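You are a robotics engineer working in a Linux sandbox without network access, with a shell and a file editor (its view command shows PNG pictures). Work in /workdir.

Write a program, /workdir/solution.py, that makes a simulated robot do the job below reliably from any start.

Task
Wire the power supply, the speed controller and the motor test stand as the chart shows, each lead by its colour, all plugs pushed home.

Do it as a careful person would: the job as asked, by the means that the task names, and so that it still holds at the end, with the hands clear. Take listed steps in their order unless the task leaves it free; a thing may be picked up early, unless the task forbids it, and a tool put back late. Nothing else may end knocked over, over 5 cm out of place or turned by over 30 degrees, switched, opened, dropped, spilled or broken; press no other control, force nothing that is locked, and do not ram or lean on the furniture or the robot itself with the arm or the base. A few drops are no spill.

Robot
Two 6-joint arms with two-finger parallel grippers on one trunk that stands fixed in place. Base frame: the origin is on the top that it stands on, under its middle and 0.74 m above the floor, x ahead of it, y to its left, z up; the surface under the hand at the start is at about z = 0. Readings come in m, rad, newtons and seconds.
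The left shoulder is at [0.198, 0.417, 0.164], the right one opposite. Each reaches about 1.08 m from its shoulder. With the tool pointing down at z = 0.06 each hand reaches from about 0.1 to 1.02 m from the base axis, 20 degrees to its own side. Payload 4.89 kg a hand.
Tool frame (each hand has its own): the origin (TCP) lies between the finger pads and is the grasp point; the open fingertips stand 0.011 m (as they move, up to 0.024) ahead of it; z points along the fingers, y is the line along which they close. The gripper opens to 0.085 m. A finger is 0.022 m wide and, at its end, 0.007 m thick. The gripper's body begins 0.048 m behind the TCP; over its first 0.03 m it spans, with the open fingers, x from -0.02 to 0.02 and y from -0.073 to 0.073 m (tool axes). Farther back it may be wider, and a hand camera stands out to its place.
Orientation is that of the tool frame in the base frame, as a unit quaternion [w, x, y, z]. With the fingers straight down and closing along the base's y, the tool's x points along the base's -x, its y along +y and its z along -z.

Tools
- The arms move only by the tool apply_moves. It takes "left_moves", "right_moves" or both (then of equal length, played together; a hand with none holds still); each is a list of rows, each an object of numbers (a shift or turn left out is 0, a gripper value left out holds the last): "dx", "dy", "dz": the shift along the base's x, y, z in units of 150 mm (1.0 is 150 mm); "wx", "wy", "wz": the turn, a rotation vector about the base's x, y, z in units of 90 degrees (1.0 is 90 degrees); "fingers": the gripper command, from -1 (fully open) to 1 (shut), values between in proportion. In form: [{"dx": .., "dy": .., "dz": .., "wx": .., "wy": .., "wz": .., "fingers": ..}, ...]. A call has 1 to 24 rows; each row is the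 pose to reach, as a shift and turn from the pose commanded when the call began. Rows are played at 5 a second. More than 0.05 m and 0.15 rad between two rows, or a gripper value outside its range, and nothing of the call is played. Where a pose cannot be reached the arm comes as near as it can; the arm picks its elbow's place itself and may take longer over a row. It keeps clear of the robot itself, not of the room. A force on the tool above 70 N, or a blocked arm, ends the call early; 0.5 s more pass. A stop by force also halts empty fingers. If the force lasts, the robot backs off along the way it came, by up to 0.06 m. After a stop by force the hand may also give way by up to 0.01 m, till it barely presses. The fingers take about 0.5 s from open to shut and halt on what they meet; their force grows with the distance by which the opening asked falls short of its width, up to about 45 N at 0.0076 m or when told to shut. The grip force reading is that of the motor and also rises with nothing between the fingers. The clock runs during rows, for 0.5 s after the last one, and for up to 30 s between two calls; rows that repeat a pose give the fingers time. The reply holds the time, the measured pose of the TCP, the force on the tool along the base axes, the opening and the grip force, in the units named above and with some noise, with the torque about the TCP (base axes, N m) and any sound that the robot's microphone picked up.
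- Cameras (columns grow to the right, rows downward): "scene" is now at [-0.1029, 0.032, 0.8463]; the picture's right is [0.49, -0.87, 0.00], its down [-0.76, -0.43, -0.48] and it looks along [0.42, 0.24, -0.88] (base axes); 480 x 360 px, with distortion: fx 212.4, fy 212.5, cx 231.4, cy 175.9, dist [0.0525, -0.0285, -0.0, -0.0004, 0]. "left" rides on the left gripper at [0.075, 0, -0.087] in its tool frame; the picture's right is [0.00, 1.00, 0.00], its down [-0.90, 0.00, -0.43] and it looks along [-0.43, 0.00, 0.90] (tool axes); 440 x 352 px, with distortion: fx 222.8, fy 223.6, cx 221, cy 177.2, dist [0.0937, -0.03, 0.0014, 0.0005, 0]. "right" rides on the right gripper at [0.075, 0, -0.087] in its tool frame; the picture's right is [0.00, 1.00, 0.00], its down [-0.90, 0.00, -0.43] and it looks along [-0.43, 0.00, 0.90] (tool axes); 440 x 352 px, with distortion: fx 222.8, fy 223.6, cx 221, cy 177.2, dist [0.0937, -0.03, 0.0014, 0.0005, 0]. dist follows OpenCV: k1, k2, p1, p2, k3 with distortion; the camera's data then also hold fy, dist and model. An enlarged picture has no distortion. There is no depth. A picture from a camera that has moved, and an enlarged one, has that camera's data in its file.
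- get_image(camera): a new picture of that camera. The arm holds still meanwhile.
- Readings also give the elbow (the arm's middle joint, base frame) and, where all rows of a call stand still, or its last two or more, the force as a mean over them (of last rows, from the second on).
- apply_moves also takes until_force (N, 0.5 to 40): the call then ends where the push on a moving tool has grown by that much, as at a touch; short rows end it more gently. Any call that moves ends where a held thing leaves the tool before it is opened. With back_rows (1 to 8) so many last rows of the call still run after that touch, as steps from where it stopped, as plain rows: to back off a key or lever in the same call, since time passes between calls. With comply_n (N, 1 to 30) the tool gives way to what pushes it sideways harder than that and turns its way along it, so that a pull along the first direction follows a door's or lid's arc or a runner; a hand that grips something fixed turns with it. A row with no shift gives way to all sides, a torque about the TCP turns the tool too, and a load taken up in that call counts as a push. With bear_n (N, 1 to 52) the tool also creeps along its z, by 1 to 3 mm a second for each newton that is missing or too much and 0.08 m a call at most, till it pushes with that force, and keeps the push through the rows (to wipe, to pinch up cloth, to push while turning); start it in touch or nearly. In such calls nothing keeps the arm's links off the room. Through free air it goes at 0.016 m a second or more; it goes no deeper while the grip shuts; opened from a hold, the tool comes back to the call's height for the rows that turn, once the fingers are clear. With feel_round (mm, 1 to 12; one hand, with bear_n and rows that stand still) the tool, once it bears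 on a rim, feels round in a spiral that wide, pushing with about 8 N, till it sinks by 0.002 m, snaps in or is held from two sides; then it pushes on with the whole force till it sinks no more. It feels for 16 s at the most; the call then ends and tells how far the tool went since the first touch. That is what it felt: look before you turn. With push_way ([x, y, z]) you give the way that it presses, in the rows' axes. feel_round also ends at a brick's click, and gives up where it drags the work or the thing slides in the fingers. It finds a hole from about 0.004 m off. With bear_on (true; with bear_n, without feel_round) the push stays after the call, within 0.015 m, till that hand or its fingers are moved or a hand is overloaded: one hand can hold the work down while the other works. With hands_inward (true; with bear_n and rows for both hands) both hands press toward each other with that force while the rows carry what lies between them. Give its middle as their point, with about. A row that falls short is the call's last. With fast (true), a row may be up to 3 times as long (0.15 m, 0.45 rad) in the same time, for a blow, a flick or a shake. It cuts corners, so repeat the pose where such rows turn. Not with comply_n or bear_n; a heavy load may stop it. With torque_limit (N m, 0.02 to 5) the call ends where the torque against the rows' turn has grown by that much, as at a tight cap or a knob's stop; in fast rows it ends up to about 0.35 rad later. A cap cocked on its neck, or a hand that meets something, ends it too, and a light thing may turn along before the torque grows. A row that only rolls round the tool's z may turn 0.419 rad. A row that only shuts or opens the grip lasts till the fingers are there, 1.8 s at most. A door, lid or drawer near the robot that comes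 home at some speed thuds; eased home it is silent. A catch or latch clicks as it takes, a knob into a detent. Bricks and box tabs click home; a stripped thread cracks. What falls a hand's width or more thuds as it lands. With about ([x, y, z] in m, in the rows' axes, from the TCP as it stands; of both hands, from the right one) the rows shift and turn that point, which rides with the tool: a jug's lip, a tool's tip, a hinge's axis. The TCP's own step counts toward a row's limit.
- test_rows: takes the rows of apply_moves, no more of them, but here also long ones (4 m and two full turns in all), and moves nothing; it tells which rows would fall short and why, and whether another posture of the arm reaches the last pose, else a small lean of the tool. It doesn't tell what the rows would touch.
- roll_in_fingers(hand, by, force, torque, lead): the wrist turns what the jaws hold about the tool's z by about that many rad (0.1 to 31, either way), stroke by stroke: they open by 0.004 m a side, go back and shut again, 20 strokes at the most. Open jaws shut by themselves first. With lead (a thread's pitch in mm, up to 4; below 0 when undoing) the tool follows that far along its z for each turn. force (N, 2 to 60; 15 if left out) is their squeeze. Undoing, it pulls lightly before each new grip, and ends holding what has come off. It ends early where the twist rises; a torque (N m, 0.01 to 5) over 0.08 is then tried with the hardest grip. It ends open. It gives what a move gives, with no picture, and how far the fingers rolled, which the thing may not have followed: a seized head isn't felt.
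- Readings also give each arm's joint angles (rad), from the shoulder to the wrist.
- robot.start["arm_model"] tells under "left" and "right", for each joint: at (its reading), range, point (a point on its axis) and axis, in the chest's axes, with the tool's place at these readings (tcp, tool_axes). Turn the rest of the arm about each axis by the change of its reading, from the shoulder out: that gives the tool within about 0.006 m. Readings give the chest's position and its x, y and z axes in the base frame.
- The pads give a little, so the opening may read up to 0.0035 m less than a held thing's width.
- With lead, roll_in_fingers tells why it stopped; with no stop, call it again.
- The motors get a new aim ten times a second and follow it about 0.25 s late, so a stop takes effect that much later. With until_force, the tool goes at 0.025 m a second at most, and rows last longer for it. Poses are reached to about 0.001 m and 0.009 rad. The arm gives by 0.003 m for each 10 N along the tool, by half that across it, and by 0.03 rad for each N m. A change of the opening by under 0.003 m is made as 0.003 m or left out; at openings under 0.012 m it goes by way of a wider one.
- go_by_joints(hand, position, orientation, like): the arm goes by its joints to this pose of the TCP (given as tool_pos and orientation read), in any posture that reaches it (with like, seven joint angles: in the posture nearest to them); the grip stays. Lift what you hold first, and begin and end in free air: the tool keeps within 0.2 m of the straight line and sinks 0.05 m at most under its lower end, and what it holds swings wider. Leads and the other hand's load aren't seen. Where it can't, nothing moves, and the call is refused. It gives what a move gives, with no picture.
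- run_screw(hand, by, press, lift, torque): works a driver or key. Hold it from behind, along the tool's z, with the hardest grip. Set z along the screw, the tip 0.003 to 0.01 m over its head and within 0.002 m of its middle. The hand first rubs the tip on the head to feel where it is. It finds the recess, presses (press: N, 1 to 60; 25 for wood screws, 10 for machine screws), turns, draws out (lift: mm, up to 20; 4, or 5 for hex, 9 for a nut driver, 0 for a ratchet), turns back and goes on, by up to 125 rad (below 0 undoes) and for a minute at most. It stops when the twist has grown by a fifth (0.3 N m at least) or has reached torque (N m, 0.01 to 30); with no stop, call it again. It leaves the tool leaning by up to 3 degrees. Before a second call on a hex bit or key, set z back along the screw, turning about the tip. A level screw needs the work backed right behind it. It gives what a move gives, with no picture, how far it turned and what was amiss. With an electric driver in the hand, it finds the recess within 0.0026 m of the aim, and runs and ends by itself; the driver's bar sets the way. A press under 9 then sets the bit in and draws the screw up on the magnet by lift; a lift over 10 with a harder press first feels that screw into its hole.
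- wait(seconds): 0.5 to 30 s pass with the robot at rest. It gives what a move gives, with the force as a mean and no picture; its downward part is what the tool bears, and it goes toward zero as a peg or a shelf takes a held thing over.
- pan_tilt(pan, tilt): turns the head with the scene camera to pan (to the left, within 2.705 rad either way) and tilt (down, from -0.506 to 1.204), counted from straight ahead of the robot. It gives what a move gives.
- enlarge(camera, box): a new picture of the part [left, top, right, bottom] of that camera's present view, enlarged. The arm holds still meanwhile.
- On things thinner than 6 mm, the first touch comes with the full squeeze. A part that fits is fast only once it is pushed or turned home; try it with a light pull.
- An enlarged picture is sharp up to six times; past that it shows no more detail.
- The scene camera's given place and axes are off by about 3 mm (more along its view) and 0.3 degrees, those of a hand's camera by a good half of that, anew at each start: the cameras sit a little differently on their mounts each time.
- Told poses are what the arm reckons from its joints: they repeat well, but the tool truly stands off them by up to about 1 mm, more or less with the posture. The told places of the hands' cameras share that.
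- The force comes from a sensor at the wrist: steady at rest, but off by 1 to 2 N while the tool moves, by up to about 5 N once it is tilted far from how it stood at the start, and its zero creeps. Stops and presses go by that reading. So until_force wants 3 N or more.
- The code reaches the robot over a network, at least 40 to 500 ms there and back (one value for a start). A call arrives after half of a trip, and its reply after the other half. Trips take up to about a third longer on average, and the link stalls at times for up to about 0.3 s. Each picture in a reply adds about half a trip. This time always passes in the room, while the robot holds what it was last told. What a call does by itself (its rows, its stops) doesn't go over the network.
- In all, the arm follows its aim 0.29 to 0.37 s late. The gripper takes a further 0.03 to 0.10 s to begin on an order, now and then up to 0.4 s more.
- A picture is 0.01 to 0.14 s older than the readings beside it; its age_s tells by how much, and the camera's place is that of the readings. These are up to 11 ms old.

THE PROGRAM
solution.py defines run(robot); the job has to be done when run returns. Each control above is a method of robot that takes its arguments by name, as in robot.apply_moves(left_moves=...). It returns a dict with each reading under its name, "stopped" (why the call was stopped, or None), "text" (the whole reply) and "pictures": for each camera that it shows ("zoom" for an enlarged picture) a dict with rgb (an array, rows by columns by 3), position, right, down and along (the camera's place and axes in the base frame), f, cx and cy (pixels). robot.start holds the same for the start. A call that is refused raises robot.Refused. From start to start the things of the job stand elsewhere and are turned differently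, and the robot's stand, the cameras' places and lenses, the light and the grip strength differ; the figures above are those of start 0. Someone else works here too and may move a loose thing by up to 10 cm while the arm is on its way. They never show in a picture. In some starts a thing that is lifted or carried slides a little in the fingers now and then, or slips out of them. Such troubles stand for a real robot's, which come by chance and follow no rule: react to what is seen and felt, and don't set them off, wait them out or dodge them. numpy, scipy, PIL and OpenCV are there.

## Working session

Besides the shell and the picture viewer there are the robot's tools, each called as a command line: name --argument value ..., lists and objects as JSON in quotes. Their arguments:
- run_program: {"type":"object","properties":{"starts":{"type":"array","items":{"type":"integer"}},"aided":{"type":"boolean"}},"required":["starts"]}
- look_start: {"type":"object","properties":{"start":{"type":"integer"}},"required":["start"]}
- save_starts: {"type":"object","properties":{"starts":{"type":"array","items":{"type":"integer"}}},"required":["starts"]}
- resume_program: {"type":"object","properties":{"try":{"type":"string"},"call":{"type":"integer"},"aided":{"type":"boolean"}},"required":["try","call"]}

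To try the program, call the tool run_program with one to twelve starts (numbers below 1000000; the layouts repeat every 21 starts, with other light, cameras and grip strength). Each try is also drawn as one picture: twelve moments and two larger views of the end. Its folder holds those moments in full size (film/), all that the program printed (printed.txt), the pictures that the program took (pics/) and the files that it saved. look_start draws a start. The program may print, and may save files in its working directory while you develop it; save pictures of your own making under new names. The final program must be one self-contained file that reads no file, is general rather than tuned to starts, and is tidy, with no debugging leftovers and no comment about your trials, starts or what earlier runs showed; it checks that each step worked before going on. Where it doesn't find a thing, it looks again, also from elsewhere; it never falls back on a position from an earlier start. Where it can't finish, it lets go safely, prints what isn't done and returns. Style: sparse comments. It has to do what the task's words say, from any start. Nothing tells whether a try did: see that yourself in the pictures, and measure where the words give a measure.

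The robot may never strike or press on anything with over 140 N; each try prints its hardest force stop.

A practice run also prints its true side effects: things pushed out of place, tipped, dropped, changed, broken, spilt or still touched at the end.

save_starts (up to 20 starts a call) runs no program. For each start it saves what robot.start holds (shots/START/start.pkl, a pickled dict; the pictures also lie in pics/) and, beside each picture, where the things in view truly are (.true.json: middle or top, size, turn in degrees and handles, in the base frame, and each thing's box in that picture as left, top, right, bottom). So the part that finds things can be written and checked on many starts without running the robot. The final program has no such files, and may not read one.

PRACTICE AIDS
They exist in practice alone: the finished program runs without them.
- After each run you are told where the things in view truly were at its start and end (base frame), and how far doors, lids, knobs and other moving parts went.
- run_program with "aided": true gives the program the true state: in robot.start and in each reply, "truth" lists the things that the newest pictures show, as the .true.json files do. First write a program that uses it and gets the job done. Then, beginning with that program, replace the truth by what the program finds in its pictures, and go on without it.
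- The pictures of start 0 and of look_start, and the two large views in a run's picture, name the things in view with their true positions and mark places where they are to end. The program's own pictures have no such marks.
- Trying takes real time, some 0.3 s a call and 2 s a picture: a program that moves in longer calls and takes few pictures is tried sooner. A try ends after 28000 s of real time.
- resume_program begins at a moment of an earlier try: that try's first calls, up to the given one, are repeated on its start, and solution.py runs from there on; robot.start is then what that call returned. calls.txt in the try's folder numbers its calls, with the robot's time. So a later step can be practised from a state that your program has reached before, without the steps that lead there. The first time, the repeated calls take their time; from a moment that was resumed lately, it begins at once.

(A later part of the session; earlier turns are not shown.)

```bash
cd /workdir/dev && sed -n 1,340p parts/d_job.py
```

```text
# ---------------------------------------------------------------- the job

TAKE, SET = rad(45), rad(-45)
NARROW, PINCH = .024, .018
GRIPPED = .0095, .014
GRIP_AT = .0205
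PIN_WAY = np.array([1, 0, 1]) / np.sqrt(2)
PIN_TIP = PAD_CORNER + .0055 * np.array([1, 0, -1]) / np.sqrt(2) + (GRIP_AT + PIN) * PIN_WAY
PIN_AXES = np.array([PIN_WAY, [0, 1, 0], np.array([1, 0, -1]) / np.sqrt(2)])
CORD_END = PIN_TIP - (PIN + BARREL + RELIEF) * PIN_WAY
LANES = np.arange(.09, .175, .01)
SKEWS = sorted(np.linspace(-.7, .7, 15), key=abs)
DANGLE, HANG, TRAIL = .36, .045, .235
MISSES = 20
NOTHING = np.zeros((0, 3))

Grasp = namedtuple('Grasp', 'cost plug pose opening')
Landing = namedtuple('Landing', 'cost socket poses plug')


def over(grasp):
    return shifted(grasp, .11 * UP - .03 * toward(grasp[3]))


class Job:
    def __init__(self, robot):
        self.robot = robot
        shoulder = np.add(robot.start['chest position'], robot.start['arm_model']['left']['point'][0])
        self.room = Room(shoulder)
        self.hand = Hand(robot, self.room)
        self.wiring = {}
        self.sockets = None
        self.seated = {}
        self.doubted, self.rechecked = set(), set()
        self.plugs, self.cords = {}, {}
        self.colour = None
        self.misses = dict.fromkeys(INKS, 0)
        self.shunned = NOTHING

    # ---- finding things

    def raise_arms(self):
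        """Lifts both hands and parks the right one high over its own shoulder."""
        def rows(side, goal, count):
            shift = (goal - np.array(self.hand.reply[side + '_tool_pos'])) / .15
            return [dict(zip(('dx', 'dy', 'dz'), map(float, shift * k / count))) for k in range(1, count + 1)]

        tops = {side: np.r_[self.hand.reply[side + '_tool_pos'][:2], .42] for side in ('left', 'right')}
        self.hand.call('apply_moves', **{side + '_moves': rows(side, top, 6) for side, top in tops.items()})
        self.hand.call('apply_moves', right_moves=rows('right', np.array([.3, -.29, .69]), 18))

    def look_from(self, eye, pitch, height=.2):
        self.hand.travel(pose_with(CAMERA, eye, np.pi, rad(pitch)), height, opening=OPEN, rest=2)

    def find_units(self):
        for y in (.3, .1, .5, .2):
            self.look_from((.36, y, .52), 20, .4)
            row = find_row(self.hand.view(), y)
            if row is not None:
                self.room.row = row
                self.sockets = place(row, SOCKET_AT)
                self.update_room()
                return
        raise Setback('the controller and the motor stand are not to be seen')

    def study_chart(self):
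        y = .27
        for other in (.1, .45, .2, .35, 0, .55):
            self.look_from((.29, y, .47), -25, .4)
            chart = find_chart(self.hand.view())
            if chart is not None and abs(chart[1] - y) < .09:
                wiring = read_chart(self.hand.zoom(place(chart, on_chart([(0, .17)]))[0], 1.2), chart)
                if wiring:
                    self.room.chart, self.wiring = chart, wiring
                    return
            y = other if chart is None or abs(chart[1] - y) < .02 else chart[1]
        raise Setback('the chart cannot be read')

    def find_sockets(self):
        rough = place(self.room.row, SOCKET_AT)
        for unit in map(list, UNITS):
            middle = rough[unit].mean(0)
            for x, y, z in ((.04, 0, .27), (.08, .05, .25), (.08, -.05, .3), (.13, 0, .25)):
                self.look_from(middle + [x, y, z], 12)
                rings = find_rings(self.hand.zoom(middle, 1.9), rough[unit])
                if rings is not None:
                    self.sockets[unit] = rings
                    break
            else:
                raise Setback('the socket %s is not to be seen' % SOCKETS[unit[0]])
        slope, _ = np.polyfit(self.sockets[:, 1], self.sockets[:, 0], 1)
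        middle = (self.sockets - place((0, 0, -slope), SOCKET_AT)).mean(0)
        self.room.row = np.array([middle[0], middle[1], -slope])
        self.update_room()

    def solids(self):
        """Boxes round the units and the seated plugs, in the row's frame."""
        boxes = [(np.array(low), np.array(high)) for _, low, high in HOUSINGS]
        tops = within(self.room.row, self.sockets)
        return boxes + [(tops[k] - [RADIUS, RADIUS, 0], tops[k] + [RADIUS, RADIUS, .04]) for k in self.seated]

    def update_room(self):
        beyond = [((-1, .49, 0), (1, 2, .08)), ((-1, -2, 0), (1, -.64, .08))]
        self.room.boxes = self.solids() + beyond

    def bench(self, view, low, high, cell):
        for lo, hi in self.solids():
            view.hide(place(self.room.row, grid(*zip(lo - .002, hi + .002)).reshape(-1, 3)))
        edge = CHART_WIDTH / 2 + .004
        view.hide(place(self.room.chart, on_chart(grid([-edge, edge], [-.004, CHART_LENGTH + .01]).reshape(-1, 2))))
        return Bench(view, low, high, cell)

    def open_colours(self):
        return [colour for colour, ends in self.wiring.items() if not self.seated.keys() >= set(ends)]

    def anchor(self, colour):
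        """The socket that holds one end of this lead, if any."""
        return next((k for k in self.wiring[colour] if k in self.seated), None)

    def by_shoulder(self, colour):
        """Whether the slack of this lead, once wired, could lean on the arm's foot behind the units."""
        ends = list(self.wiring[colour])
        return ends[0] in UNITS[0] and abs(self.sockets[ends, 1].mean() - self.room.base[1]) < .135

    def survey(self, stations=(-.32, 0, .32), out=.115):
        """Looks along the bench for the leads."""
        plugs, cords = {c: [] for c in self.open_colours()}, {c: [] for c in INKS}
        eyes = place(self.room.row, np.array([(out, y, .4) for y in stations]))
        if abs(eyes[0, 1] - self.hand.pose[1]) > abs(eyes[-1, 1] - self.hand.pose[1]):
            eyes = eyes[::-1]
        for eye in eyes:
            self.look_from(eye, 5)
            view = self.hand.zoom(eye * [1, 1, 0] + [.015, 0, 0], 1.6)
            bench = self.bench(view, eye - [.2, .24, 0], eye + [.24, .24, 0], .001)
            for colour in plugs:
                plugs[colour] += [p._replace(score=p.score - abs(p.front[1] - eye[1])) for p in bench.plugs(colour)]
            for colour in cords:
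                cords[colour].append(bench.cord(colour))
        self.plugs = {colour: distinct(found) for colour, found in plugs.items()}
        self.cords = {colour: np.concatenate(found) for colour, found in cords.items()}

    # ---- planning

    def other_leads(self, colour):
        return np.concatenate([points for c, points in self.cords.items() if c != colour])

    def gap_for(self, pose, opening):
        """The room that the hand has when it comes down to grip something."""
        return min(self.room.clearance(steps([over(pose), shifted(pose, .04 * UP), pose]), opening),
                   self.room.clearance(over(pose)[None], OPEN) - .007)

    def upright(self, spot, bearing, opening):
        """The pose that grips at a spot straight from above, if there is room."""
        poses = np.array([self.room.unwound(pose_with(FINGER_END, spot, bearing + d, 0)) for d in (0, np.pi)])
        poses = poses[np.argsort(np.abs(self.room.posture(poses)[1]))]
        return next((pose for pose in poses if self.gap_for(pose, opening) > .003), None)

    def grasp(self, plug, others=NOTHING):
        """The best way to take a lying plug: aslant, ready for a socket, or else upright, to lay it better."""
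        spot = (plug.front - GRIP_AT * toward(plug.bearing)) * [1, 1, 0] + .0005 * UP
        near = np.abs(within((*spot[:2], plug.bearing), others))
        crowd = .5 * min(1, ((near[:, 0] < .014) & (near[:, 1] < .013)).sum() / 8)
        crowd += .2 * min(1, ((near[:, 0] < .03) & (near[:, 1] < .021)).sum() / 20)
        found = []
        for skew in SKEWS:
            if found and crowd + abs(skew) > min(g.cost for g in found):
                break
            opening = NARROW + .02 * skew ** 2
            pose = self.room.unwound(pose_with(PAD_CORNER, spot, plug.bearing + skew, TAKE))
            gap = self.gap_for(pose, opening)
            if gap > .003:
                found.append(Grasp(crowd + abs(skew) + .3 * ramp(gap, .012, .003), plug, pose, opening))
        if not found:
            pose = self.upright(middle_of(plug) * [1, 1, 0] + .002 * UP, plug.bearing, NARROW)
            return None if pose is None else Grasp(crowd + .9, plug, pose, NARROW)
        return min(found, key=lambda g: g.cost)

    def seat_pose(self, socket, bearing, height):
        return self.room.unwound(pose_with(PIN_TIP, self.sockets[socket] + height * UP, bearing, SET))

    def before(self, socket, bearing):
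        return shifted(self.seat_pose(socket, bearing, .035), .03 * toward(bearing))

    def approaches(self, socket):
        """Bearings from which the hand can seat a plug in this socket, best first."""
        found = []
        for turn in rad([0, 10, -10, 20, -20, 30, -30, 40, -40]):
            bearing = self.room.row[2] + turn
            seat = self.seat_pose(socket, bearing, -PIN)
            path = steps([self.before(socket, bearing), shifted(seat, .03 * UP), shifted(seat, .012 * UP)])
            away = steps([shifted(seat, .004 * UP), shifted(seat, .03 * toward(bearing) + .008 * UP)])
            turned = [[0, 0, 0, d, 0] for d in (-.04, .04)]
            gap = min(self.room.clearance(np.concatenate([path + d, away[::-1] + d]), NARROW) for d in turned)
            if gap > .004:
                found.append(bearing)
        return found

    def lying(self, colour, lane, y, bearing):
        """A plug laid in the lane, and how awkward it would be to take it from about there."""
        plug = Plug(colour, place(self.room.row, np.array([lane, y, RADIUS])), self.room.row[2] + bearing, 0)
        off = within((*middle_of(plug)[:2], plug.bearing), self.other_leads(colour))
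        cost = 1 - np.exp(-np.exp(-(off[:, 0] / .04) ** 2 - (off[:, 1] / .025) ** 2).sum() / 100)
        cost += .5 * ramp(within(self.room.chart, plug.front)[0], -.07, -.02)
        return plug, cost + .5 * (np.linalg.norm(self.shunned - plug.front, axis=1) < .03).sum()

    def handy(self, plug):
        """Whether a plug could be taken aslant even if it came to lie a little differently."""
        strays = (plug._replace(front=plug.front + [.015 * a, 0, 0], bearing=plug.bearing + b)
                  for a, b in product((-1, 1), np.sign(plug.bearing) * np.array([-.5, .1])))
        return all(grasp and grasp.pose[4] for grasp in map(self.grasp, strays))

    def berths(self, near):
        """Handy places in the lane for the free plug of the present lead, best first."""
        anchor = self.anchor(self.colour)
        y = within(self.room.row, near if anchor is None else self.sockets[anchor])[1]
        options = []
        for lane, side, out in product(LANES[::2], (-1, 1), (.04, .08, .12, .2, -.04) if anchor is None else (.15, .18, .21)):
            plug, cost = self.lying(self.colour, lane, y + side * out, side * np.pi / 2)
            if -.53 < y + side * out < .4 and (anchor is None or np.hypot(lane, out) < .235):
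                options.append((cost + 4 * np.linalg.norm(plug.front - near), plug))
        return filter(self.handy, (plug for _, plug in sorted(options, key=lambda o: o[0])))

    def landings(self, colour):
        """Ways to lay a hanging lead's free plug in the lane while the held one goes to a socket, best first."""
        ys = within(self.room.row, self.sockets)[:, 1]
        approaches = {k: self.approaches(k) for k in self.wiring[colour]}
        options = []
        for (first, second), side, lane in product((self.wiring[colour], self.wiring[colour][::-1]), (-1, 1), LANES):
            out = side * np.sqrt(TRAIL ** 2 - lane ** 2)
            plug, cost = self.lying(colour, lane, ys[first] + out, np.arctan2(out, lane + .03))
            grasp = self.grasp(plug) if approaches[second] and -.53 < ys[first] + out < .4 else None
            taken = self.room.unwound(pose_with(PAD_CORNER, plug.front, side * np.pi / 2, TAKE))
            # Brought round from the far side, the cord takes a twist that keeps its slack from falling back.
            cost += 2 * (self.by_shoulder(colour) and side * (ys[second] - ys[first]) > 0)
            for bearing in approaches[first][:4] if grasp else ():
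                # With the free plug right behind the hand, the cord would lie across the socket.
                extra = .6 * ramp(side * (plug.bearing - bearing), .65, .2) + .5 * abs(bearing - self.room.row[2])
                roll = min(abs(self.seat_pose(second, b, 0)[3] - taken[3]) for b in approaches[second])
                extra += grasp.cost ** 2 + 1.2 * (roll > 2.5) + 4 * abs(lane - .13)
                options.append((cost + extra, first, bearing, lane, side, plug))
        for cost, first, bearing, lane, side, plug in sorted(options, key=lambda o: o[0]):
            for pitch in rad([-45, -30, -15, 0]):
                poses = self.trail(first, bearing, lane, side, pitch)
                if self.room.clearance(steps(poses), .012) > .005:
                    yield Landing(cost, first, poses, plug)
                    break

    def trail(self, socket, bearing, lane, side, pitch):
        """Poses that let the free plug touch down, draw it along the lane and end over the socket.

        The cord stays nearly taut, which keeps it off the socket.
        """
        hover = self.seat_pose(socket, bearing, .014)
        y = within(self.room.row, self.sockets[socket])[1]
        poses = []
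        for along, z in ((.28, DANGLE), (.26, .27), (.03, .24), (-.02, .17)):
            hanging = place(self.room.row, np.array([lane - .01, y + along * side, z]))
            turned = np.array([pose_with(CORD_END, hanging + HANG * toward(b), b, pitch)
                               for b in np.linspace(hover[3], np.pi, 30)])
            heading, roll = self.room.posture(turned)[:2]
            poses.append(turned[np.argmax((np.abs(roll) < 2.9) & (np.abs(turned[:, 3] - heading - np.pi) < np.pi))])
        return poses + [shifted(hover, .03 * toward(bearing) + .03 * UP), shifted(hover, .008 * UP), hover]

    def plan_landing(self, colour, start):
        """The best landing that the arm can get to from start, its poses led in by the way there."""
        for landing in islice(self.landings(colour), 12):
            way = self.room.first_clear(start, self.room.routes(start, landing.poses[0], DANGLE), .012)
            if way is not None:
                return way, landing
        raise Setback('no room to lay the %s lead' % colour)

    def tether(self, anchor):
        """Tells whether a path keeps the held plug within the cord's length of a seated one."""
        def reach(path):
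            ends = path[:, :3] + tool_axes(path) @ CORD_END
            return np.linalg.norm(ends - self.sockets[anchor] - (BARREL + RELIEF) * UP, axis=1).max()

        limit = max(CORD - .018, reach(self.hand.pose[None]) + .003)
        return lambda path: reach(path) < limit

    def arches(self, anchor, socket):
        """Ways for a lead's second plug that lift the slack over the units and drop it behind them."""
        start, fixed, goal = self.hand.pose, self.sockets[anchor], self.sockets[socket]
        span = np.linalg.norm((goal - fixed)[:2])
        bearings = sorted(self.approaches(socket), key=lambda b: abs(self.seat_pose(socket, b, 0)[3] - start[3]) > 2.5)
        backs = (.02, 0) if self.by_shoulder(self.colour) else (.08, .06, .04, .02, 0)
        for unwind, bearing, back, rise in product((0, 1), bearings, backs, (.14, .19, .24)):
            hover = self.seat_pose(socket, bearing, .03)
            slack = np.sqrt(max((CORD - .035) ** 2 - span ** 2 - back ** 2, 0))
            top = fixed[2] + np.clip(slack - .016, .06, .16) - goal[2]
            high = shifted(self.seat_pose(socket, bearing, top), (0 if slack > .07 else .1) * (fixed - goal) * [1, 1, 0])
            lifted = np.array([start[0], .85 * start[1] + .15 * fixed[1], rise,
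                               start[3] + .3 * np.clip(high[3] - start[3], -1, 1), start[4] / 3])
            upright = np.array([self.room.row[0] + .15, (lifted + high)[1] / 2, rise, np.pi, 0])
            behind = -back * toward(self.room.row[2])
            way = [lifted] + [upright] * unwind + [shifted(high, .05 * toward(bearing)), shifted(high, behind)]
            yield way + [shifted(hover, behind + .02 * UP)] * (back > 0) + [hover, self.seat_pose(socket, bearing, .014)]

    def choose(self):
        """The lead to go on with, and the best way to take it; leads that span others' sockets come last."""
        def span(colour):
            return abs(np.diff(SOCKET_AT[list(self.wiring[colour]), 1])[0])

        colours = self.open_colours()
        options = []
        for colour in colours:
            a, b = self.wiring[colour]
            covered = sum(span(c) < span(colour) - .02 and any(a < k < b for k in self.wiring[c]) for c in colours)
            grasps = filter(None, (self.grasp(plug, self.other_leads(colour)) for plug in self.plugs[colour]))
            best = min(grasps, key=lambda g: g.cost, default=None)
            cost = (min(best.cost, 1) if best else 1.1) + 1.2 * covered + .2 * (a not in UNITS[0])
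            options.append((cost + .3 * self.misses[colour] - 3 * (self.anchor(colour) is not None), colour, best))
        return min(options, key=lambda o: o[0])[1:]

    def pinches(self, cord, others, middle):
        """Poses that pinch a cord where it runs free, best first: near its ends, and upright rather than aslant."""
        spots = []
        for spot in cord[np.unique(np.round(cord / .008), axis=0, return_index=True)[1]]:
            near = cord[np.linalg.norm(cord - spot, axis=1) < .02]
            if len(near) > 25:
                spread, ways = np.linalg.eigh(np.cov(near[:, :2].T))
                frame = np.r_[near.mean(0)[:2], np.arctan2(ways[1, 1], ways[0, 1])]
                if spread[0] < .0022 ** 2 and spread[1] > .009 ** 2:
                    off = np.abs(within(frame, others))
                    cost = min(1, ((off[:, 0] < .017) & (off[:, 1] < .016)).sum() / 8)
                    cost += .3 * min(1, ((off[:, 0] < .03) & (off[:, 1] < .03)).sum() / 20)
                    cost += (np.linalg.norm(self.shunned - spot, axis=1) < .03).sum()
                    spots.append((cost + 4 * abs(np.linalg.norm(frame[:2] - middle[:2]) - .13), frame))
        spots = [(np.array([x, y, .0005]), bearing) for _, (x, y, bearing) in sorted(spots, key=lambda s: s[0])]
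        yield from (pose for pose in (self.upright(*spot, PINCH) for spot in spots) if pose is not None)
        for lean, (spot, bearing), side, turn in product((.35, .55), spots, (-1, 1), (0, np.pi)):
            pose = self.room.unwound(pose_with(PAD_CORNER, spot, bearing + turn + side * (lean + .15), lean))
            if self.gap_for(pose, PINCH) > .003:
                yield pose

    # ---- handling

    def look_close(self, point):
        return self.bench(self.hand.zoom(point, 2.4), point - .085, point + .085, .0005)
```

```bash
cd /workdir/dev && sed -n 341,700p parts/d_job.py
```

```text
    def close_on(self, pose, opening, least, most):
        """Grips something on the bench; lets go again unless it is as thick as it should be."""
        hand = self.hand
        hand.go([shifted(pose, .035 * UP)], opening=opening, step=.03, rest=0)
        hand.go([shifted(pose, .008 * UP), pose], step=.01)
        hand.close((least + most) / 2)
        if hand.reply['stopped'] or not least < hand.width < most:
            hand.open(opening)
            raise Setback('the fingers do not hold the %s lead alone' % self.colour)

    def take(self, plug):
        """Takes a lying plug aslant, after laying it better if need be."""
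        grasp, looks = self.grasp(plug), 0
        for _ in range(7):
            if grasp is None:
                break
            self.hand.travel(over(grasp.pose), opening=OPEN, rest=2)
            planned, looks = grasp, looks + 1
            if looks < 4:
                bench = self.look_close(middle_of(grasp.plug))
                plug = min(bench.plugs(self.colour), key=lambda p: np.linalg.norm(p.front - grasp.plug.front), default=None)
                if plug is None:
                    raise Setback('the %s plug is not where it should be' % self.colour)
                grasp = self.grasp(plug, np.concatenate([bench.cord(c) for c in INKS if c != self.colour]))
                log('      close', plug.front, np.degrees(plug.bearing).round(), round(plug.score, 2), 'off', (plug.front - planned.plug.front)[:2], grasp and (round(float(grasp.cost), 2), np.degrees(grasp.pose[3:]).round()))
            if grasp and np.linalg.norm((grasp.pose - planned.pose) * [1, 1, 1, .06, 1]) < .05:
                self.close_on(grasp.pose, grasp.opening, *GRIPPED)
                if grasp.pose[4]:
                    return
                grasp, looks = self.grasp(self.lay(plug)), 0
        raise Setback('no room to take the %s plug' % self.colour)

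    def lay(self, plug):
        """Moves a plug that is held upright to a handy place, and lets it go there."""
        hand = self.hand
        for berth in self.berths(plug.front):
            # The cord turns the plug part of the way back.
            turn = wrap(berth.bearing - plug.bearing)
            goal = np.r_[middle_of(berth)[:2], hand.pose[2] + .001, hand.pose[3] + turn + np.clip(turn / 2, -.4, .4), 0]
            way = [hand.pose, shifted(hand.pose, .025 * UP), shifted(goal, .025 * UP), goal]
            if self.room.clearance(steps(way), NARROW) > 0:
                log('LAY', berth.front, np.degrees(berth.bearing))
                hand.go(way[1:], step=.015)
                hand.open(NARROW)
                hand.go([shifted(goal, .05 * UP)], rest=0)
                return berth
        hand.open(NARROW)
        raise Setback('no room to lay the %s plug' % self.colour)

    def check_hold(self):
        if not GRIPPED[0] < self.hand.width < GRIPPED[1]:
            raise Setback('the %s plug has slipped' % self.colour)

    def sight(self, socket, bearing):
        """With the pin over a socket: its tip in the tool frame, the pitch that stands it upright, and the socket."""
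        hand = self.hand
        self.check_hold()
        view = hand.zoom(hand.where(PIN_TIP), 4)
        tip, frame, fit = find_held(view, hand.where(PIN_TIP), PIN_AXES @ hand.axes.T)
        ring, clear = find_ring(view, self.sockets[socket], toward(bearing + np.pi / 2))
        log('      held', (frame * [1e3, 1e3, 57, 57]).round(1), round(fit, 2), 'ring', ((ring - self.sockets[socket]) * 1e3).round(1), round(clear, 2))
        if fit < .62:
            raise Setback('the %s plug sits badly in the fingers' % self.colour)
        pitch = SET + np.clip(frame[2] - np.clip(frame[2], -.035, .035), -.15, .35)
        return hand.axes.T @ (tip - hand.pose[:3]), pitch, ring if clear > .5 else self.sockets[socket]

    def enter(self, socket, bearing):
        """Gets the pin into the socket's mouth; gives the tip, the socket and the force reading in free air."""
        hand, depth = self.hand, 0
        for attempt in range(5):
            if attempt:
                hand.go([shifted(hand.pose, .008 * UP), self.seat_pose(socket, bearing, .014)], step=.01, rest=2)
            tip, pitch, ring = self.sight(socket, bearing)
            line = (tip - hand.camera) / np.linalg.norm(tip - hand.camera)
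            tip = tip + depth * line
            hand.go([pose_with(tip, ring + .003 * UP, bearing, pitch)], step=.006, rest=2)
            zero = hand.force[2]
            for _ in range(3):
                hand.press(zero + 8, 5)
                sunk = (ring - hand.where(tip))[2]
                log('      tip', ((hand.where(tip) - ring) * 1e3).round(1), 'depth %.1f' % (depth * 1e3))
                if sunk > .0035 or hand.force[2] - zero > 4:
                    break
            if sunk < .0035:
                # On the rim, the height of the touch tells how far along the line of sight the tip really is.
                depth += np.clip(sunk / (hand.axes @ line)[2], -.005, .005)
                if attempt:
                    hand.press(zero + 12, 3, feel_round=5)
            if (ring - hand.where(tip))[2] > .0035:
                return tip, ring, zero
        raise Setback('the %s plug does not find %s' % (self.colour, SOCKETS[socket]))

    def push(self, forces, floor):
        """Presses down ever harder until the plug has snapped and sinks no more; False if the hand gets too low."""
        hand = self.hand
        for force in forces:
            height, snapped = hand.pose[2], hand.heard['snap']
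            hand.press(force, 5)
            if hand.pose[2] < floor or not hand.holds:
                return False
            if snapped and hand.pose[2] > height - .0005:
                return True
        return False

    def shove(self, socket, zero):
        """Pushes a plug home by its shoulder, for when the barrel slides in the fingers."""
        hand, bearing = self.hand, self.seated[socket][3]
        shoulder = self.seated[socket][:3] + tool_axes(self.seated[socket]) @ PIN_TIP + (PIN + BARREL) * UP
        hand.open(PINCH)
        hand.go([shifted(hand.pose, .015 * UP)], step=.008)
        for pitch in rad([-20, -30, -40]):
            home = self.room.unwound(pose_with(FINGER_END, shoulder - .0045 * np.tan(pitch) * UP, bearing, pitch))
            if self.room.clearance(steps([hand.pose, shifted(home, .014 * UP), home]), PINCH) > 0:
                break
        for proud in (.004, .009, .014):
            hand.go([shifted(home, proud * UP)], step=.012, opening=PINCH, rest=2)
            hand.close(.008)
            if hand.width < .0095:
                break
            hand.open(PINCH)
        self.push(zero + np.array([28, 34, 40, 46]), home[2] - .004)
        log('      shoved', round((hand.pose[2] - home[2]) * 1e3, 1), hand.holds and hand.heard['snap'] > 0)
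        return hand.holds and hand.heard['snap'] > 0

    def seat(self, socket):
        hand, bearing = self.hand, self.hand.pose[3]
        hand.heard['snap'] = 0
        tip, ring, zero = self.enter(socket, bearing)
        mouth = ring + np.clip(hand.where(tip) - ring, -.001, .001) * [1, 1, 0]
        self.seated[socket] = pose_with(PIN_TIP, mouth - PIN * UP, bearing, SET)
        self.doubted.add(socket)
        floor = pose_with(tip, ring - PIN * UP, *hand.pose[3:])[2] - .0015
        home = self.push(zero + np.array([20, 25, 30, 35, 40]), floor)
        log('      tip', ((hand.where(tip) - ring) * 1e3).round(1), home)
        if home or self.shove(socket, zero):
            self.doubted.remove(socket)
        self.update_room()
        hand.open(NARROW)
        hand.go(self.leave(hand.pose), step=.02, rest=0)
        if socket in self.doubted:
            self.unplug(socket)
            raise Setback('the %s plug does not go home in %s' % (self.colour, SOCKETS[socket]))

    def leave(self, pose):
        """The way out from a seated plug."""
        ahead = toward(pose[3])
        return [shifted(pose, .03 * ahead + .008 * UP), shifted(pose, .05 * ahead + .05 * UP)]

    def unplug(self, socket):
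        """Pulls a plug out and keeps it over its socket; tells whether it had been latched."""
        hand, pose = self.hand, self.seated[socket]
        near, far = self.leave(pose)
        hand.travel(far, opening=NARROW)
        hand.go([near, pose], step=.012, rest=2)
        hand.close(2 * RADIUS)
        pops = hand.heard['pop']
        hand.go([shifted(pose, .012 * UP)], step=.003)
        latched, hand.heard['pop'] = hand.heard['pop'] > pops, pops
        if not latched and socket not in self.doubted:
            hand.open(NARROW)
            raise Setback('the plug in %s does not come out' % SOCKETS[socket])
        del self.seated[socket]
        self.doubted.discard(socket)
        self.update_room()
        hand.go([shifted(pose, .032 * UP)], step=.008, rest=2)
        return latched

    def replug(self):
        """Tries the likeliest of the doubted plugs by pulling it, and seats it again."""
        socket = min(self.doubted, key=lambda k: (k not in self.wiring[self.colour],
                                                  abs(self.sockets[k, 1] - self.hand.pose[1])))
        self.colour = next(colour for colour, ends in self.wiring.items() if socket in ends)
        if not self.unplug(socket):
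            self.doubted.clear()
        self.seat(socket)

    def first_end(self):
        """Seats the held plug of a loose lead; tells where the other one should then lie."""
        hand = self.hand
        lifted = shifted(hand.pose, .035 * UP)
        way, landing = self.plan_landing(self.colour, lifted)
        log('LANDING', round(landing.cost, 2), SOCKETS[landing.socket], landing.plug.front, np.degrees(landing.plug.bearing), np.degrees(landing.poses[0][4]))
        hand.go([shifted(hand.pose, .012 * UP), lifted, *way], step=.03, rest=3)
        self.check_hold()
        self.shunned = np.vstack([self.shunned, landing.plug.front])
        hand.go(landing.poses[1:], step=.027, rest=2)
        self.seat(landing.socket)
        save()
        return landing.plug

    def second_end(self, plug):
        anchor = self.anchor(self.colour)
        socket = sum(self.wiring[self.colour]) - anchor
        self.take(plug)
        self.hand.go([shifted(self.hand.pose, .03 * UP)], step=.015, rest=0)
        save('2')
        self.hand.go_any(self.arches(anchor, socket), self.tether(anchor), step=.025, rest=2)
        self.seat(socket)
        self.shunned = NOTHING
        save('3')

    def draw_out(self):
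        """Lifts a lead whose plugs can't be taken by its cord, and lays it out straight where there is room."""
        hand, colour = self.hand, self.colour
        cord = self.cords[colour]
        middle = np.median(cord, 0) if len(cord) else UP
        pose = next(self.pinches(cord, self.other_leads(colour), middle), None)
        if pose is None:
            raise Setback('the %s lead is not within reach' % colour)
        spot = np.r_[pose[:2], RADIUS]
        hand.travel(over(pose), opening=OPEN, rest=2)
        bench = self.look_close(spot)
        cord = bench.cord(colour)
        pose = next(self.pinches(cord[np.linalg.norm(cord - spot, axis=1) < .05],
                                 np.concatenate([bench.cord(c) for c in INKS if c != colour]), middle), None)
        self.shunned = np.vstack([self.shunned, spot])
        if pose is None:
            raise Setback('the %s cord is not where it should be' % colour)
        places = [(*self.lying(colour, lane, y, side * np.pi / 2), lane, y, side)
                  for lane, y, side in product(LANES[2::2], np.arange(-.33, .34, .06), (-1, 1)) if side * y > -.1]
        for plug, _, lane, y, side in sorted(places, key=lambda p: p[1] + .3 * np.linalg.norm(p[0].front - spot)):
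            poses = [np.r_[place(self.room.row, np.array([lane, y + side * along, z])), np.pi, 0]
                     for along, z in ((.08, DANGLE + .02), (.06, .29), (-.17, .2), (-.29, .06), (-.3, .035))]
            if self.room.clearance(steps(poses), PINCH) > .008 and self.handy(plug):
                break
        else:
            raise Setback('no room to lay the %s lead' % colour)
        log('DRAW', pose, 'to', plug.front, side)
        self.close_on(pose, PINCH, .002, .008)
        hand.go([shifted(pose, .035 * UP)], step=.015, rest=0)
        hand.go_any(self.room.routes(hand.pose, poses[0], DANGLE), step=.03, rest=3)
        hand.go(poses[1:], step=.025)
        hand.open(NARROW)
        hand.go([shifted(hand.pose, .1 * UP)], rest=0)

    def wire_next(self):
        self.survey()
        self.colour, grasp = self.choose()
        report(self, self.colour, grasp)
        anchor = self.anchor(self.colour)
        afresh = grasp is None or self.misses[self.colour] % 4 == 3
        if anchor is None and afresh:
            self.draw_out()
        elif anchor is None:
            self.take(grasp.plug)
            self.second_end(self.first_end())
        elif afresh:
            self.unplug(anchor)
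            self.check_hold()
            self.second_end(self.first_end())
        else:
            self.second_end(grasp.plug)

    def let_go(self):
        """Sets down what the hand still holds, in the lane nearby, and rises clear."""
        hand = self.hand
        hand.follow([shifted(hand.pose, .03 * UP)], step=.008, opening=0 if hand.holds else NARROW)
        if not hand.holds:
            return
        anchor = self.anchor(self.colour)
        grasps = filter(None, map(self.grasp, islice(self.berths(hand.pose[:3] * [1, 1, 0]), 5)))
        plain = (np.r_[self.room.row[0] + lane, hand.pose[1], .045, bearing, 0]
                 for bearing, lane in product((hand.pose[3], np.pi), LANES[::2]))
        ways = (way + [shifted(goal, .012 * UP)] for goal in chain((g.pose for g in grasps if g.pose[4]), plain)
                for way in chain([[over(goal)]], self.room.routes(hand.pose, over(goal), .15)))
        poses = self.room.first_clear(hand.pose, ways, hand.width, None if anchor is None else self.tether(anchor))
        if poses is not None:
            hand.follow(poses, step=.025)
        hand.open(NARROW)
        hand.follow([shifted(hand.pose, .08 * UP)], rest=0)

    def prepare(self):
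        self.raise_arms()
        self.find_units()
        self.study_chart()
        self.hand.calibrate()
        self.find_sockets()

    def empty_sockets(self):
        """Looks over the units for sockets without a plug."""
        empty = set()
        for unit in UNITS:
            middle = self.sockets[list(unit)].mean(0)
            self.look_from(middle + [.12, 0, .27], 32, .3)
            view = self.hand.zoom(middle + .015 * UP, 1.9)
            empty |= {k for k in unit if not plug_stands(view, self.sockets[k])}
        return empty

    def work(self):
        """Wires lead after lead; a step that fails is tried again in another way."""
        while sum(self.misses.values()) < MISSES:
            try:
                save()
                if self.hand.heard['pop']:
                    self.hand.heard['pop'] = 0
                    self.doubted |= self.seated.keys()
                if self.doubted:
                    log('DOUBT', self.doubted)
                    self.replug()
                elif self.open_colours():
                    self.wire_next()
                else:
                    self.doubted = self.empty_sockets() - self.rechecked
                    self.rechecked |= self.doubted
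                    if not self.doubted:
                        return
            except (Setback, self.robot.Refused) as trouble:
                print('Trying again:', trouble)
                log('SETBACK', trouble)
                self.misses[self.colour or self.open_colours()[0]] += 1
                self.let_go()

    def withdraw(self):
        pose = self.hand.pose
        self.hand.follow([shifted(pose, max(0, .33 - pose[2]) * UP)])


def run(robot):
    job = Job(robot)
    for stage in (job.prepare, job.work, job.withdraw):
        try:
            if job.wiring or stage != job.work:
                stage()
        except (Setback, robot.Refused) as trouble:
            print('Stopped:', trouble)
    for colour in job.open_colours() if job.wiring else INKS:
        print('Not done: the %s lead is not plugged in at both ends.' % colour)
    for socket in job.doubted:
        print('Not done: the plug in %s may not be home.' % SOCKETS[socket])
```

run_program --starts '[4,5,8,11,14,15,16,17]' --aided true

```text
start 4: the program ran to its end; ended at 825 s after 317 calls; force stops 0; side effects: none; picture: runs/028_start4/film.png
truly, at the start (base frame, m): red test lead middle [0.415, 0.159, 0.003]; red banana plug middle [0.415, 0.332, 0.006], turned 1.0 degrees; red banana plug middle [0.414, -0.015, 0.006], turned 120.0 degrees; black test lead middle [0.377, 0.62, 0.003]; black banana plug middle [0.428, 0.786, 0.006], turned -15.0 degrees; black banana plug middle [0.327, 0.453, 0.006], turned -14.0 degrees; yellow test lead middle [0.324, 0.158, 0.003]; yellow banana plug middle [0.331, 0.332, 0.006], turned -1.0 degrees; yellow banana plug middle [0.317, -0.016, 0.006], turned 173.0 degrees; blue test lead middle [0.396, 0.364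, 0.003]; blue banana plug middle [0.382, 0.536, 0.006], turned 11.0 degrees; blue banana plug middle [0.406, 0.191, 0.006], turned 82.0 degrees; white test lead middle [0.376, 0.619, 0.003]; white banana plug middle [0.385, 0.792, 0.006], turned -2.0 degrees; white banana plug middle [0.368, 0.445, 0.006], turned -1.0 degrees; retract box middle [0.255, 1.005, 0.016], turned -90.0 degrees
truly, at the end (base frame, m): red test lead middle [0.184, 0.641, 0.106]; red banana plug middle [0.225, 0.73, 0.07], turned 171.0 degrees; red banana plug middle [0.225, 0.54, 0.046], turned 10.0 degrees; black test lead middle [0.184, 0.593, 0.09]; black banana plug middle [0.225, 0.495, 0.046], turned 63.0 degrees; black banana plug middle [0.225, 0.68, 0.07], turned 1.0 degrees; yellow test lead middle [0.223, 0.304, 0.087]; yellow banana plug middle [0.225, 0.43, 0.046], turned -177.0 degrees; yellow banana plug middle [0.225, 0.165, 0.046], turned 47.0 degrees; blue test lead middle [0.227, 0.27, 0.077]; blue banana plug middle [0.225, 0.385, 0.046], turned 173.0 degrees; blue banana plug middle [0.225, 0.21, 0.046], turned 8.0 degrees; white test lead middle [0.22, 0.241, 0.093]; white banana plug middle [0.225, 0.34, 0.046], turned 169.0 degrees; white banana plug middle [0.225, 0.12, 0.046], turned 65.0 degrees; wiring chart middle [0.55, 0.339, 0.133], turned -95.0 degrees

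start 5: the program ran to its end; ended at 763 s after 336 calls; force stops 0; side effects: none; picture: runs/028_start5/film.png
truly, at the start (base frame, m): red test lead middle [0.377, 0.148, 0.003]; red banana plug middle [0.374, 0.321, 0.006], turned 2.0 degrees; red banana plug middle [0.38, -0.026, 0.006], turned 4.0 degrees; black test lead middle [0.287, 0.639, 0.003]; black banana plug middle [0.273, 0.813, 0.006], turned 6.0 degrees; black banana plug middle [0.301, 0.466, 0.006], turned 7.0 degrees; yellow test lead middle [0.324, 0.197, 0.003]; yellow banana plug middle [0.311, 0.37, 0.006], turned 5.0 degrees; yellow banana plug middle [0.337, 0.023, 0.006], turned 180.0 degrees; blue test lead middle [0.399, 0.372, 0.003]; blue banana plug middle [0.399, 0.547, 0.006], turned 2.0 degrees; blue banana plug middle [0.4, 0.199, 0.006], turned 2.0 degrees; white test lead middle [0.405, 0.595, 0.003]; white banana plug middle [0.437, 0.766, 0.006], turned -9.0 degrees; white banana plug middle [0.374, 0.424, 0.006], turned -8.0 degrees; retract box middle [0.255, 1.005, 0.016], turned -90.0 degrees
truly, at the end (base frame, m): red test lead middle [0.183, 0.636, 0.093]; red banana plug middle [0.225, 0.54, 0.046], turned 135.0 degrees; red banana plug middle [0.225, 0.73, 0.07], turned 5.0 degrees; black test lead middle [0.182, 0.589, 0.093]; black banana plug middle [0.225, 0.495, 0.046], turned 100.0 degrees; black banana plug middle [0.225, 0.68, 0.07], turned 9.0 degrees; yellow test lead middle [0.225, 0.306, 0.082]; yellow banana plug middle [0.225, 0.43, 0.046], turned 172.0 degrees; yellow banana plug middle [0.225, 0.165, 0.046], turned 88.0 degrees; blue test lead middle [0.225, 0.328, 0.084]; blue banana plug middle [0.225, 0.21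, 0.046], turned -137.0 degrees; blue banana plug middle [0.225, 0.385, 0.046], turned -5.0 degrees; white test lead middle [0.239, 0.251, 0.068]; white banana plug middle [0.225, 0.34, 0.046], turned 159.0 degrees; white banana plug middle [0.225, 0.12, 0.046], turned 60.0 degrees; wiring chart middle [0.572, 0.304, 0.133], turned -103.0 degrees

start 8: the program ran to its end; ended at 1074 s after 497 calls; force stops 0; side effects: none; picture: runs/028_start8/film.png
truly, at the start (base frame, m): red test lead middle [0.405, -0.195, 0.003]; red banana plug middle [0.431, -0.023, 0.006], turned -7.0 degrees; red banana plug middle [0.378, -0.367, 0.006], turned -6.0 degrees; black test lead middle [0.298, 0.26, 0.003]; black banana plug middle [0.296, 0.434, 0.006], turned 2.0 degrees; black banana plug middle [0.3, 0.087, 0.006], turned 3.0 degrees; yellow test lead middle [0.333, -0.21, 0.003]; yellow banana plug middle [0.37, -0.04, 0.006], turned -11.0 degrees; blue test lead middle [0.408, 0.044, 0.003]; blue banana plug middle [0.412, 0.218, 0.006], turned 1.0 degrees; blue banana plug middle [0.405, -0.13, 0.006], turned 1.0 degrees; white test lead middle [0.332, 0.157, 0.003]; white banana plug middle [0.357, 0.329, 0.006], turned -7.0 degrees; white banana plug middle [0.307, -0.015, 0.006], turned -6.0 degrees; wiring chart middle [0.603, 0.123, 0.133], turned -85.0 degrees
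truly, at the end (base frame, m): red test lead middle [0.224, 0.236, 0.125]; red banana plug middle [0.225, 0.14, 0.05], turned 64.0 degrees; red banana plug middle [0.225, 0.33, 0.07], turned -38.0 degrees; black test lead middle [0.217, 0.175, 0.075]; black banana plug middle [0.225, 0.28, 0.07], turned -4.0 degrees; black banana plug middle [0.225, 0.095, 0.046], turned 8.0 degrees; yellow test lead middle [0.227, -0.096, 0.084]; yellow banana plug middle [0.225, 0.03, 0.046], turned -176.0 degrees; yellow banana plug middle [0.225, -0.235, 0.046], turned 79.0 degrees; blue test lead middle [0.209, -0.084, 0.094]; blue banana plug middle [0.225, -0.015, 0.046], turned -176.0 degrees; blue banana plug middle [0.225, -0.19, 0.046], turned 65.0 degrees; white test lead middle [0.236, -0.155, 0.064]; white banana plug middle [0.225, -0.06, 0.046], turned -175.0 degrees; white banana plug middle [0.225, -0.28, 0.046], turned 145.0 degrees; wiring chart middle [0.603, 0.123, 0.133], turned -85.0 degrees
Trying again: no room to lay the red lead
Trying again: no room to lay the red lead
Trying again: the white plug is not where it should be
Trying again: no room to lay the red lead
Trying again: no clear way for the arm
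Trying again: the red plug does not go home in controller +
Trying again: the red plug does not go home in controller +
Trying again: the red plug is not where it should be
Trying again: the plug in controller + does not come out

start 11: the program ran to its end; ended at 783 s after 326 calls; force stops 1, the hardest at 83 N; side effects: none; picture: runs/028_start11/film.png
truly, at the start (base frame, m): red test lead middle [0.328, -0.085, 0.003]; red banana plug middle [0.353, 0.087, 0.006], turned -7.0 degrees; red banana plug middle [0.303, -0.258, 0.006], turned -5.0 degrees; black test lead middle [0.281, 0.493, 0.003]; black banana plug middle [0.236, 0.66, 0.006], turned 21.0 degrees; black banana plug middle [0.322, 0.324, 0.006], turned 16.0 degrees; yellow test lead middle [0.333, 0.073, 0.003]; yellow banana plug middle [0.33, 0.247, 0.006], turned 1.0 degrees; yellow banana plug middle [0.334, -0.101, 0.006], turned 179.0 degrees; blue test lead middle [0.391, 0.209, 0.003]; blue banana plug middle [0.395, 0.383, 0.006], turned 0.0 degrees; blue banana plug middle [0.387, 0.035, 0.006], turned 1.0 degrees; white test lead middle [0.381, 0.409, 0.003]; white banana plug middle [0.377, 0.583, 0.006], turned 3.0 degrees; white banana plug middle [0.385, 0.236, 0.006], turned 4.0 degrees; wiring chart middle [0.543, 0.276, 0.133], turned -88.0 degrees
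truly, at the end (base frame, m): red test lead middle [0.225, 0.422, 0.08]; red banana plug middle [0.225, 0.34, 0.046], turned 170.0 degrees; red banana plug middle [0.225, 0.53, 0.07], turned -105.0 degrees; black test lead middle [0.247, 0.419, 0.11]; black banana plug middle [0.225, 0.48, 0.07], turned 77.0 degrees; black banana plug middle [0.225, 0.295, 0.046], turned 22.0 degrees; yellow test lead middle [0.218, 0.094, 0.093]; yellow banana plug middle [0.225, -0.035, 0.046], turned 176.0 degrees; yellow banana plug middle [0.225, 0.23, 0.046], turned 133.0 degrees; blue test lead middle [0.183, 0.083, 0.089]; blue banana plug middle [0.225, 0.185, 0.046], turned -117.0 degrees; blue banana plug middle [0.225, 0.01, 0.046], turned 4.0 degrees; white test lead middle [0.201, 0.023, 0.088]; white banana plug middle [0.225, 0.14, 0.046], turned -177.0 degrees; white banana plug middle [0.225, -0.08, 0.046], turned 78.0 degrees; wiring chart middle [0.543, 0.276, 0.133], turned -88.0 degrees
Trying again: the arm was held up: stopped in row 5 (left hand): the arm was blocked (forearm on something outside); the commanded pose is now the measured one
Trying again: the arm was held up: stopped in row 5 (left hand): the arm was blocked (forearm on something outside); the commanded pose is now the measured one
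Trying again: the arm was held up: stopped in row 5 (left hand): the force on the tool passed its limit at 83 N (the readings are from after the stop); the commanded pose is now the measured one

start 14: the program ran to its end; ended at 693 s after 307 calls; force stops 0; side effects: none; picture: runs/028_start14/film.png
truly, at the start (base frame, m): red test lead middle [0.358, 0.18, 0.003]; red banana plug middle [0.365, 0.354, 0.006], turned -1.0 degrees; red banana plug middle [0.35, 0.006, 0.006], turned 1.0 degrees; black test lead middle [0.305, 0.676, 0.003]; black banana plug middle [0.283, 0.848, 0.006], turned 9.0 degrees; black banana plug middle [0.327, 0.503, 0.006], turned 10.0 degrees; yellow test lead middle [0.308, 0.18, 0.003]; yellow banana plug middle [0.313, 0.354, 0.006], turned -1.0 degrees; yellow banana plug middle [0.301, 0.006, 0.006], turned 174.0 degrees; blue test lead middle [0.415, 0.456, 0.003]; blue banana plug middle [0.442, 0.628, 0.006], turned -7.0 degrees; blue banana plug middle [0.388, 0.285, 0.006], turned -7.0 degrees; white test lead middle [0.381, 0.609, 0.003]; white banana plug middle [0.396, 0.782, 0.006], turned -3.0 degrees; retract box middle [0.255, 1.005, 0.016], turned -90.0 degrees; wheel box middle [0.295, 1.12, 0.015], turned -90.0 degrees
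truly, at the end (base frame, m): red test lead middle [0.194, 0.648, 0.086]; red banana plug middle [0.225, 0.73, 0.07], turned 179.0 degrees; red banana plug middle [0.225, 0.54, 0.046], turned -178.0 degrees; black test lead middle [0.181, 0.589, 0.096]; black banana plug middle [0.225, 0.495, 0.046], turned 99.0 degrees; black banana plug middle [0.225, 0.68, 0.07], turned 8.0 degrees; yellow test lead middle [0.221, 0.3, 0.094]; yellow banana plug middle [0.225, 0.43, 0.046], turned 175.0 degrees; yellow banana plug middle [0.225, 0.165, 0.046], turned 24.0 degrees; blue test lead middle [0.224, 0.27, 0.081]; blue banana plug middle [0.225, 0.21, 0.046], turned -177.0 degrees; blue banana plug middle [0.225, 0.385, 0.046], turned -10.0 degrees; white test lead middle [0.219, 0.248, 0.072]; white banana plug middle [0.225, 0.12, 0.046], turned -152.0 degrees; white banana plug middle [0.225, 0.34, 0.046], turned -8.0 degrees; wiring chart middle [0.547, 0.298, 0.133], turned -89.0 degrees

start 15: the program ran to its end; ended at 815 s after 349 calls; force stops 0; side effects: none; picture: runs/028_start15/film.png
truly, at the start (base frame, m): red test lead middle [0.394, 0.055, 0.003]; red banana plug middle [0.356, 0.225, 0.006], turned 14.0 degrees; red banana plug middle [0.432, -0.115, 0.006], turned 16.0 degrees; black test lead middle [0.316, 0.581, 0.003]; black banana plug middle [0.328, 0.755, 0.006], turned -3.0 degrees; black banana plug middle [0.303, 0.407, 0.006], turned -2.0 degrees; yellow test lead middle [0.316, 0.128, 0.003]; yellow banana plug middle [0.312, 0.302, 0.006], turned 2.0 degrees; yellow banana plug middle [0.32, -0.046, 0.006], turned 177.0 degrees; blue test lead middle [0.405, 0.263, 0.003]; blue banana plug middle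 [0.406, 0.437, 0.006], turned 1.0 degrees; blue banana plug middle [0.404, 0.089, 0.006], turned 2.0 degrees; white test lead middle [0.387, 0.497, 0.003]; white banana plug middle [0.389, 0.671, 0.006], turned 1.0 degrees; white banana plug middle [0.386, 0.323, 0.006], turned 2.0 degrees; wiring chart middle [0.548, 0.291, 0.133], turned -85.0 degrees
truly, at the end (base frame, m): red test lead middle [0.222, 0.518, 0.089]; red banana plug middle [0.225, 0.44, 0.046], turned -178.0 degrees; red banana plug middle [0.225, 0.63, 0.07], turned -95.0 degrees; black test lead middle [0.236, 0.475, 0.089]; black banana plug middle [0.225, 0.58, 0.07], turned 41.0 degrees; black banana plug middle [0.225, 0.395, 0.046], turned 10.0 degrees; yellow test lead middle [0.229, 0.2, 0.086]; yellow banana plug middle [0.225, 0.33, 0.046], turned -17.0 degrees; yellow banana plug middle [0.225, 0.065, 0.046], turned -171.0 degrees; blue test lead middle [0.184, 0.183, 0.091]; blue banana plug middle [0.225, 0.285, 0.046], turned -87.0 degrees; blue banana plug middle [0.225, 0.11, 0.046], turned 4.0 degrees; white test lead middle [0.216, 0.142, 0.1]; white banana plug middle [0.225, 0.24, 0.046], turned -167.0 degrees; white banana plug middle [0.225, 0.02, 0.046], turned 67.0 degrees; wiring chart middle [0.548, 0.291, 0.133], turned -85.0 degrees
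Trying again: the black plug does not go home in supply -

start 16: the program ran to its end; ended at 628 s after 292 calls; force stops 0; side effects: none; picture: runs/028_start16/film.png
truly, at the start (base frame, m): red test lead middle [0.43, 0.151, 0.003]; red banana plug middle [0.425, 0.325, 0.006], turned 3.0 degrees; red banana plug middle [0.435, -0.023, 0.006], turned 5.0 degrees; black test lead middle [0.299, 0.54, 0.003]; black banana plug middle [0.299, 0.714, 0.006], turned 2.0 degrees; black banana plug middle [0.299, 0.366, 0.006], turned 2.0 degrees; yellow test lead middle [0.314, 0.121, 0.003]; yellow banana plug middle [0.313, 0.295, 0.006], turned 1.0 degrees; yellow banana plug middle [0.315, -0.053, 0.006], turned 176.0 degrees; blue test lead middle [0.423, 0.429, 0.003]; blue banana plug middle [0.444, 0.602, 0.006], turned -5.0 degrees; blue banana plug middle [0.402, 0.257, 0.006], turned -5.0 degrees; white test lead middle [0.385, 0.508, 0.003]; white banana plug middle [0.396, 0.681, 0.006], turned -2.0 degrees; white banana plug middle [0.375, 0.334, 0.006], turned -1.0 degrees; wiring chart middle [0.58, 0.197, 0.133], turned -82.0 degrees
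truly, at the end (base frame, m): red test lead middle [0.227, 0.516, 0.094]; red banana plug middle [0.225, 0.63, 0.07], turned 64.0 degrees; red banana plug middle [0.225, 0.44, 0.046], turned 7.0 degrees; black test lead middle [0.222, 0.471, 0.097]; black banana plug middle [0.225, 0.58, 0.07], turned 43.0 degrees; black banana plug middle [0.225, 0.395, 0.046], turned 10.0 degrees; yellow test lead middle [0.221, 0.205, 0.092]; yellow banana plug middle [0.225, 0.33, 0.046], turned 176.0 degrees; yellow banana plug middle [0.225, 0.065, 0.046], turned 45.0 degrees; blue test lead middle [0.191, 0.181, 0.089]; blue banana plug middle [0.225, 0.11, 0.046], turned -178.0 degrees; blue banana plug middle [0.225, 0.285, 0.046], turned 126.0 degrees; white test lead middle [0.231, 0.142, 0.069]; white banana plug middle [0.225, 0.02, 0.046], turned -89.0 degrees; white banana plug middle [0.225, 0.24, 0.046], turned 19.0 degrees; wiring chart middle [0.58, 0.197, 0.133], turned -82.0 degrees

start 17: the program ran to its end; ended at 736 s after 310 calls; force stops 0; side effects: none; picture: runs/028_start17/film.png
truly, at the start (base frame, m): red test lead middle [0.369, 0.012, 0.003]; red banana plug middle [0.354, 0.185, 0.006], turned 6.0 degrees; red banana plug middle [0.384, -0.162, 0.006], turned 8.0 degrees; black test lead middle [0.306, 0.474, 0.003]; black banana plug middle [0.298, 0.648, 0.006], turned 4.0 degrees; black banana plug middle [0.315, 0.3, 0.006], turned 5.0 degrees; yellow test lead middle [0.302, 0.059, 0.003]; yellow banana plug middle [0.298, 0.233, 0.006], turned 2.0 degrees; yellow banana plug middle [0.305, -0.115, 0.006], turned 177.0 degrees; blue test lead middle [0.392, 0.335, 0.003]; blue banana plug middle [0.397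, 0.509, 0.006], turned 0.0 degrees; blue banana plug middle [0.388, 0.161, 0.006], turned 3.0 degrees; white test lead middle [0.383, 0.466, 0.004]; white banana plug middle [0.361, 0.639, 0.006], turned 119.0 degrees; white banana plug middle [0.433, 0.303, 0.006], turned -2.0 degrees; wiring chart middle [0.57, 0.288, 0.133], turned -79.0 degrees
truly, at the end (base frame, m): red test lead middle [0.222, 0.473, 0.079]; red banana plug middle [0.225, 0.58, 0.07], turned 60.0 degrees; red banana plug middle [0.225, 0.39, 0.046], turned -1.0 degrees; black test lead middle [0.184, 0.447, 0.105]; black banana plug middle [0.225, 0.53, 0.07], turned 163.0 degrees; black banana plug middle [0.225, 0.345, 0.046], turned -8.0 degrees; yellow test lead middle [0.218, 0.145, 0.092]; yellow banana plug middle [0.225, 0.28, 0.046], turned 36.0 degrees; yellow banana plug middle [0.225, 0.015, 0.046], turned -81.0 degrees; blue test lead middle [0.184, 0.131, 0.083]; blue banana plug middle [0.225, 0.06, 0.046], turned -171.0 degrees; blue banana plug middle [0.225, 0.235, 0.046], turned 91.0 degrees; white test lead middle [0.212, 0.094, 0.096]; white banana plug middle [0.225, -0.03, 0.046], turned -103.0 degrees; white banana plug middle [0.225, 0.19, 0.046], turned -4.0 degrees; wiring chart middle [0.57, 0.288, 0.133], turned -79.0 degrees
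Trying again: the fingers do not hold the red lead alone
```

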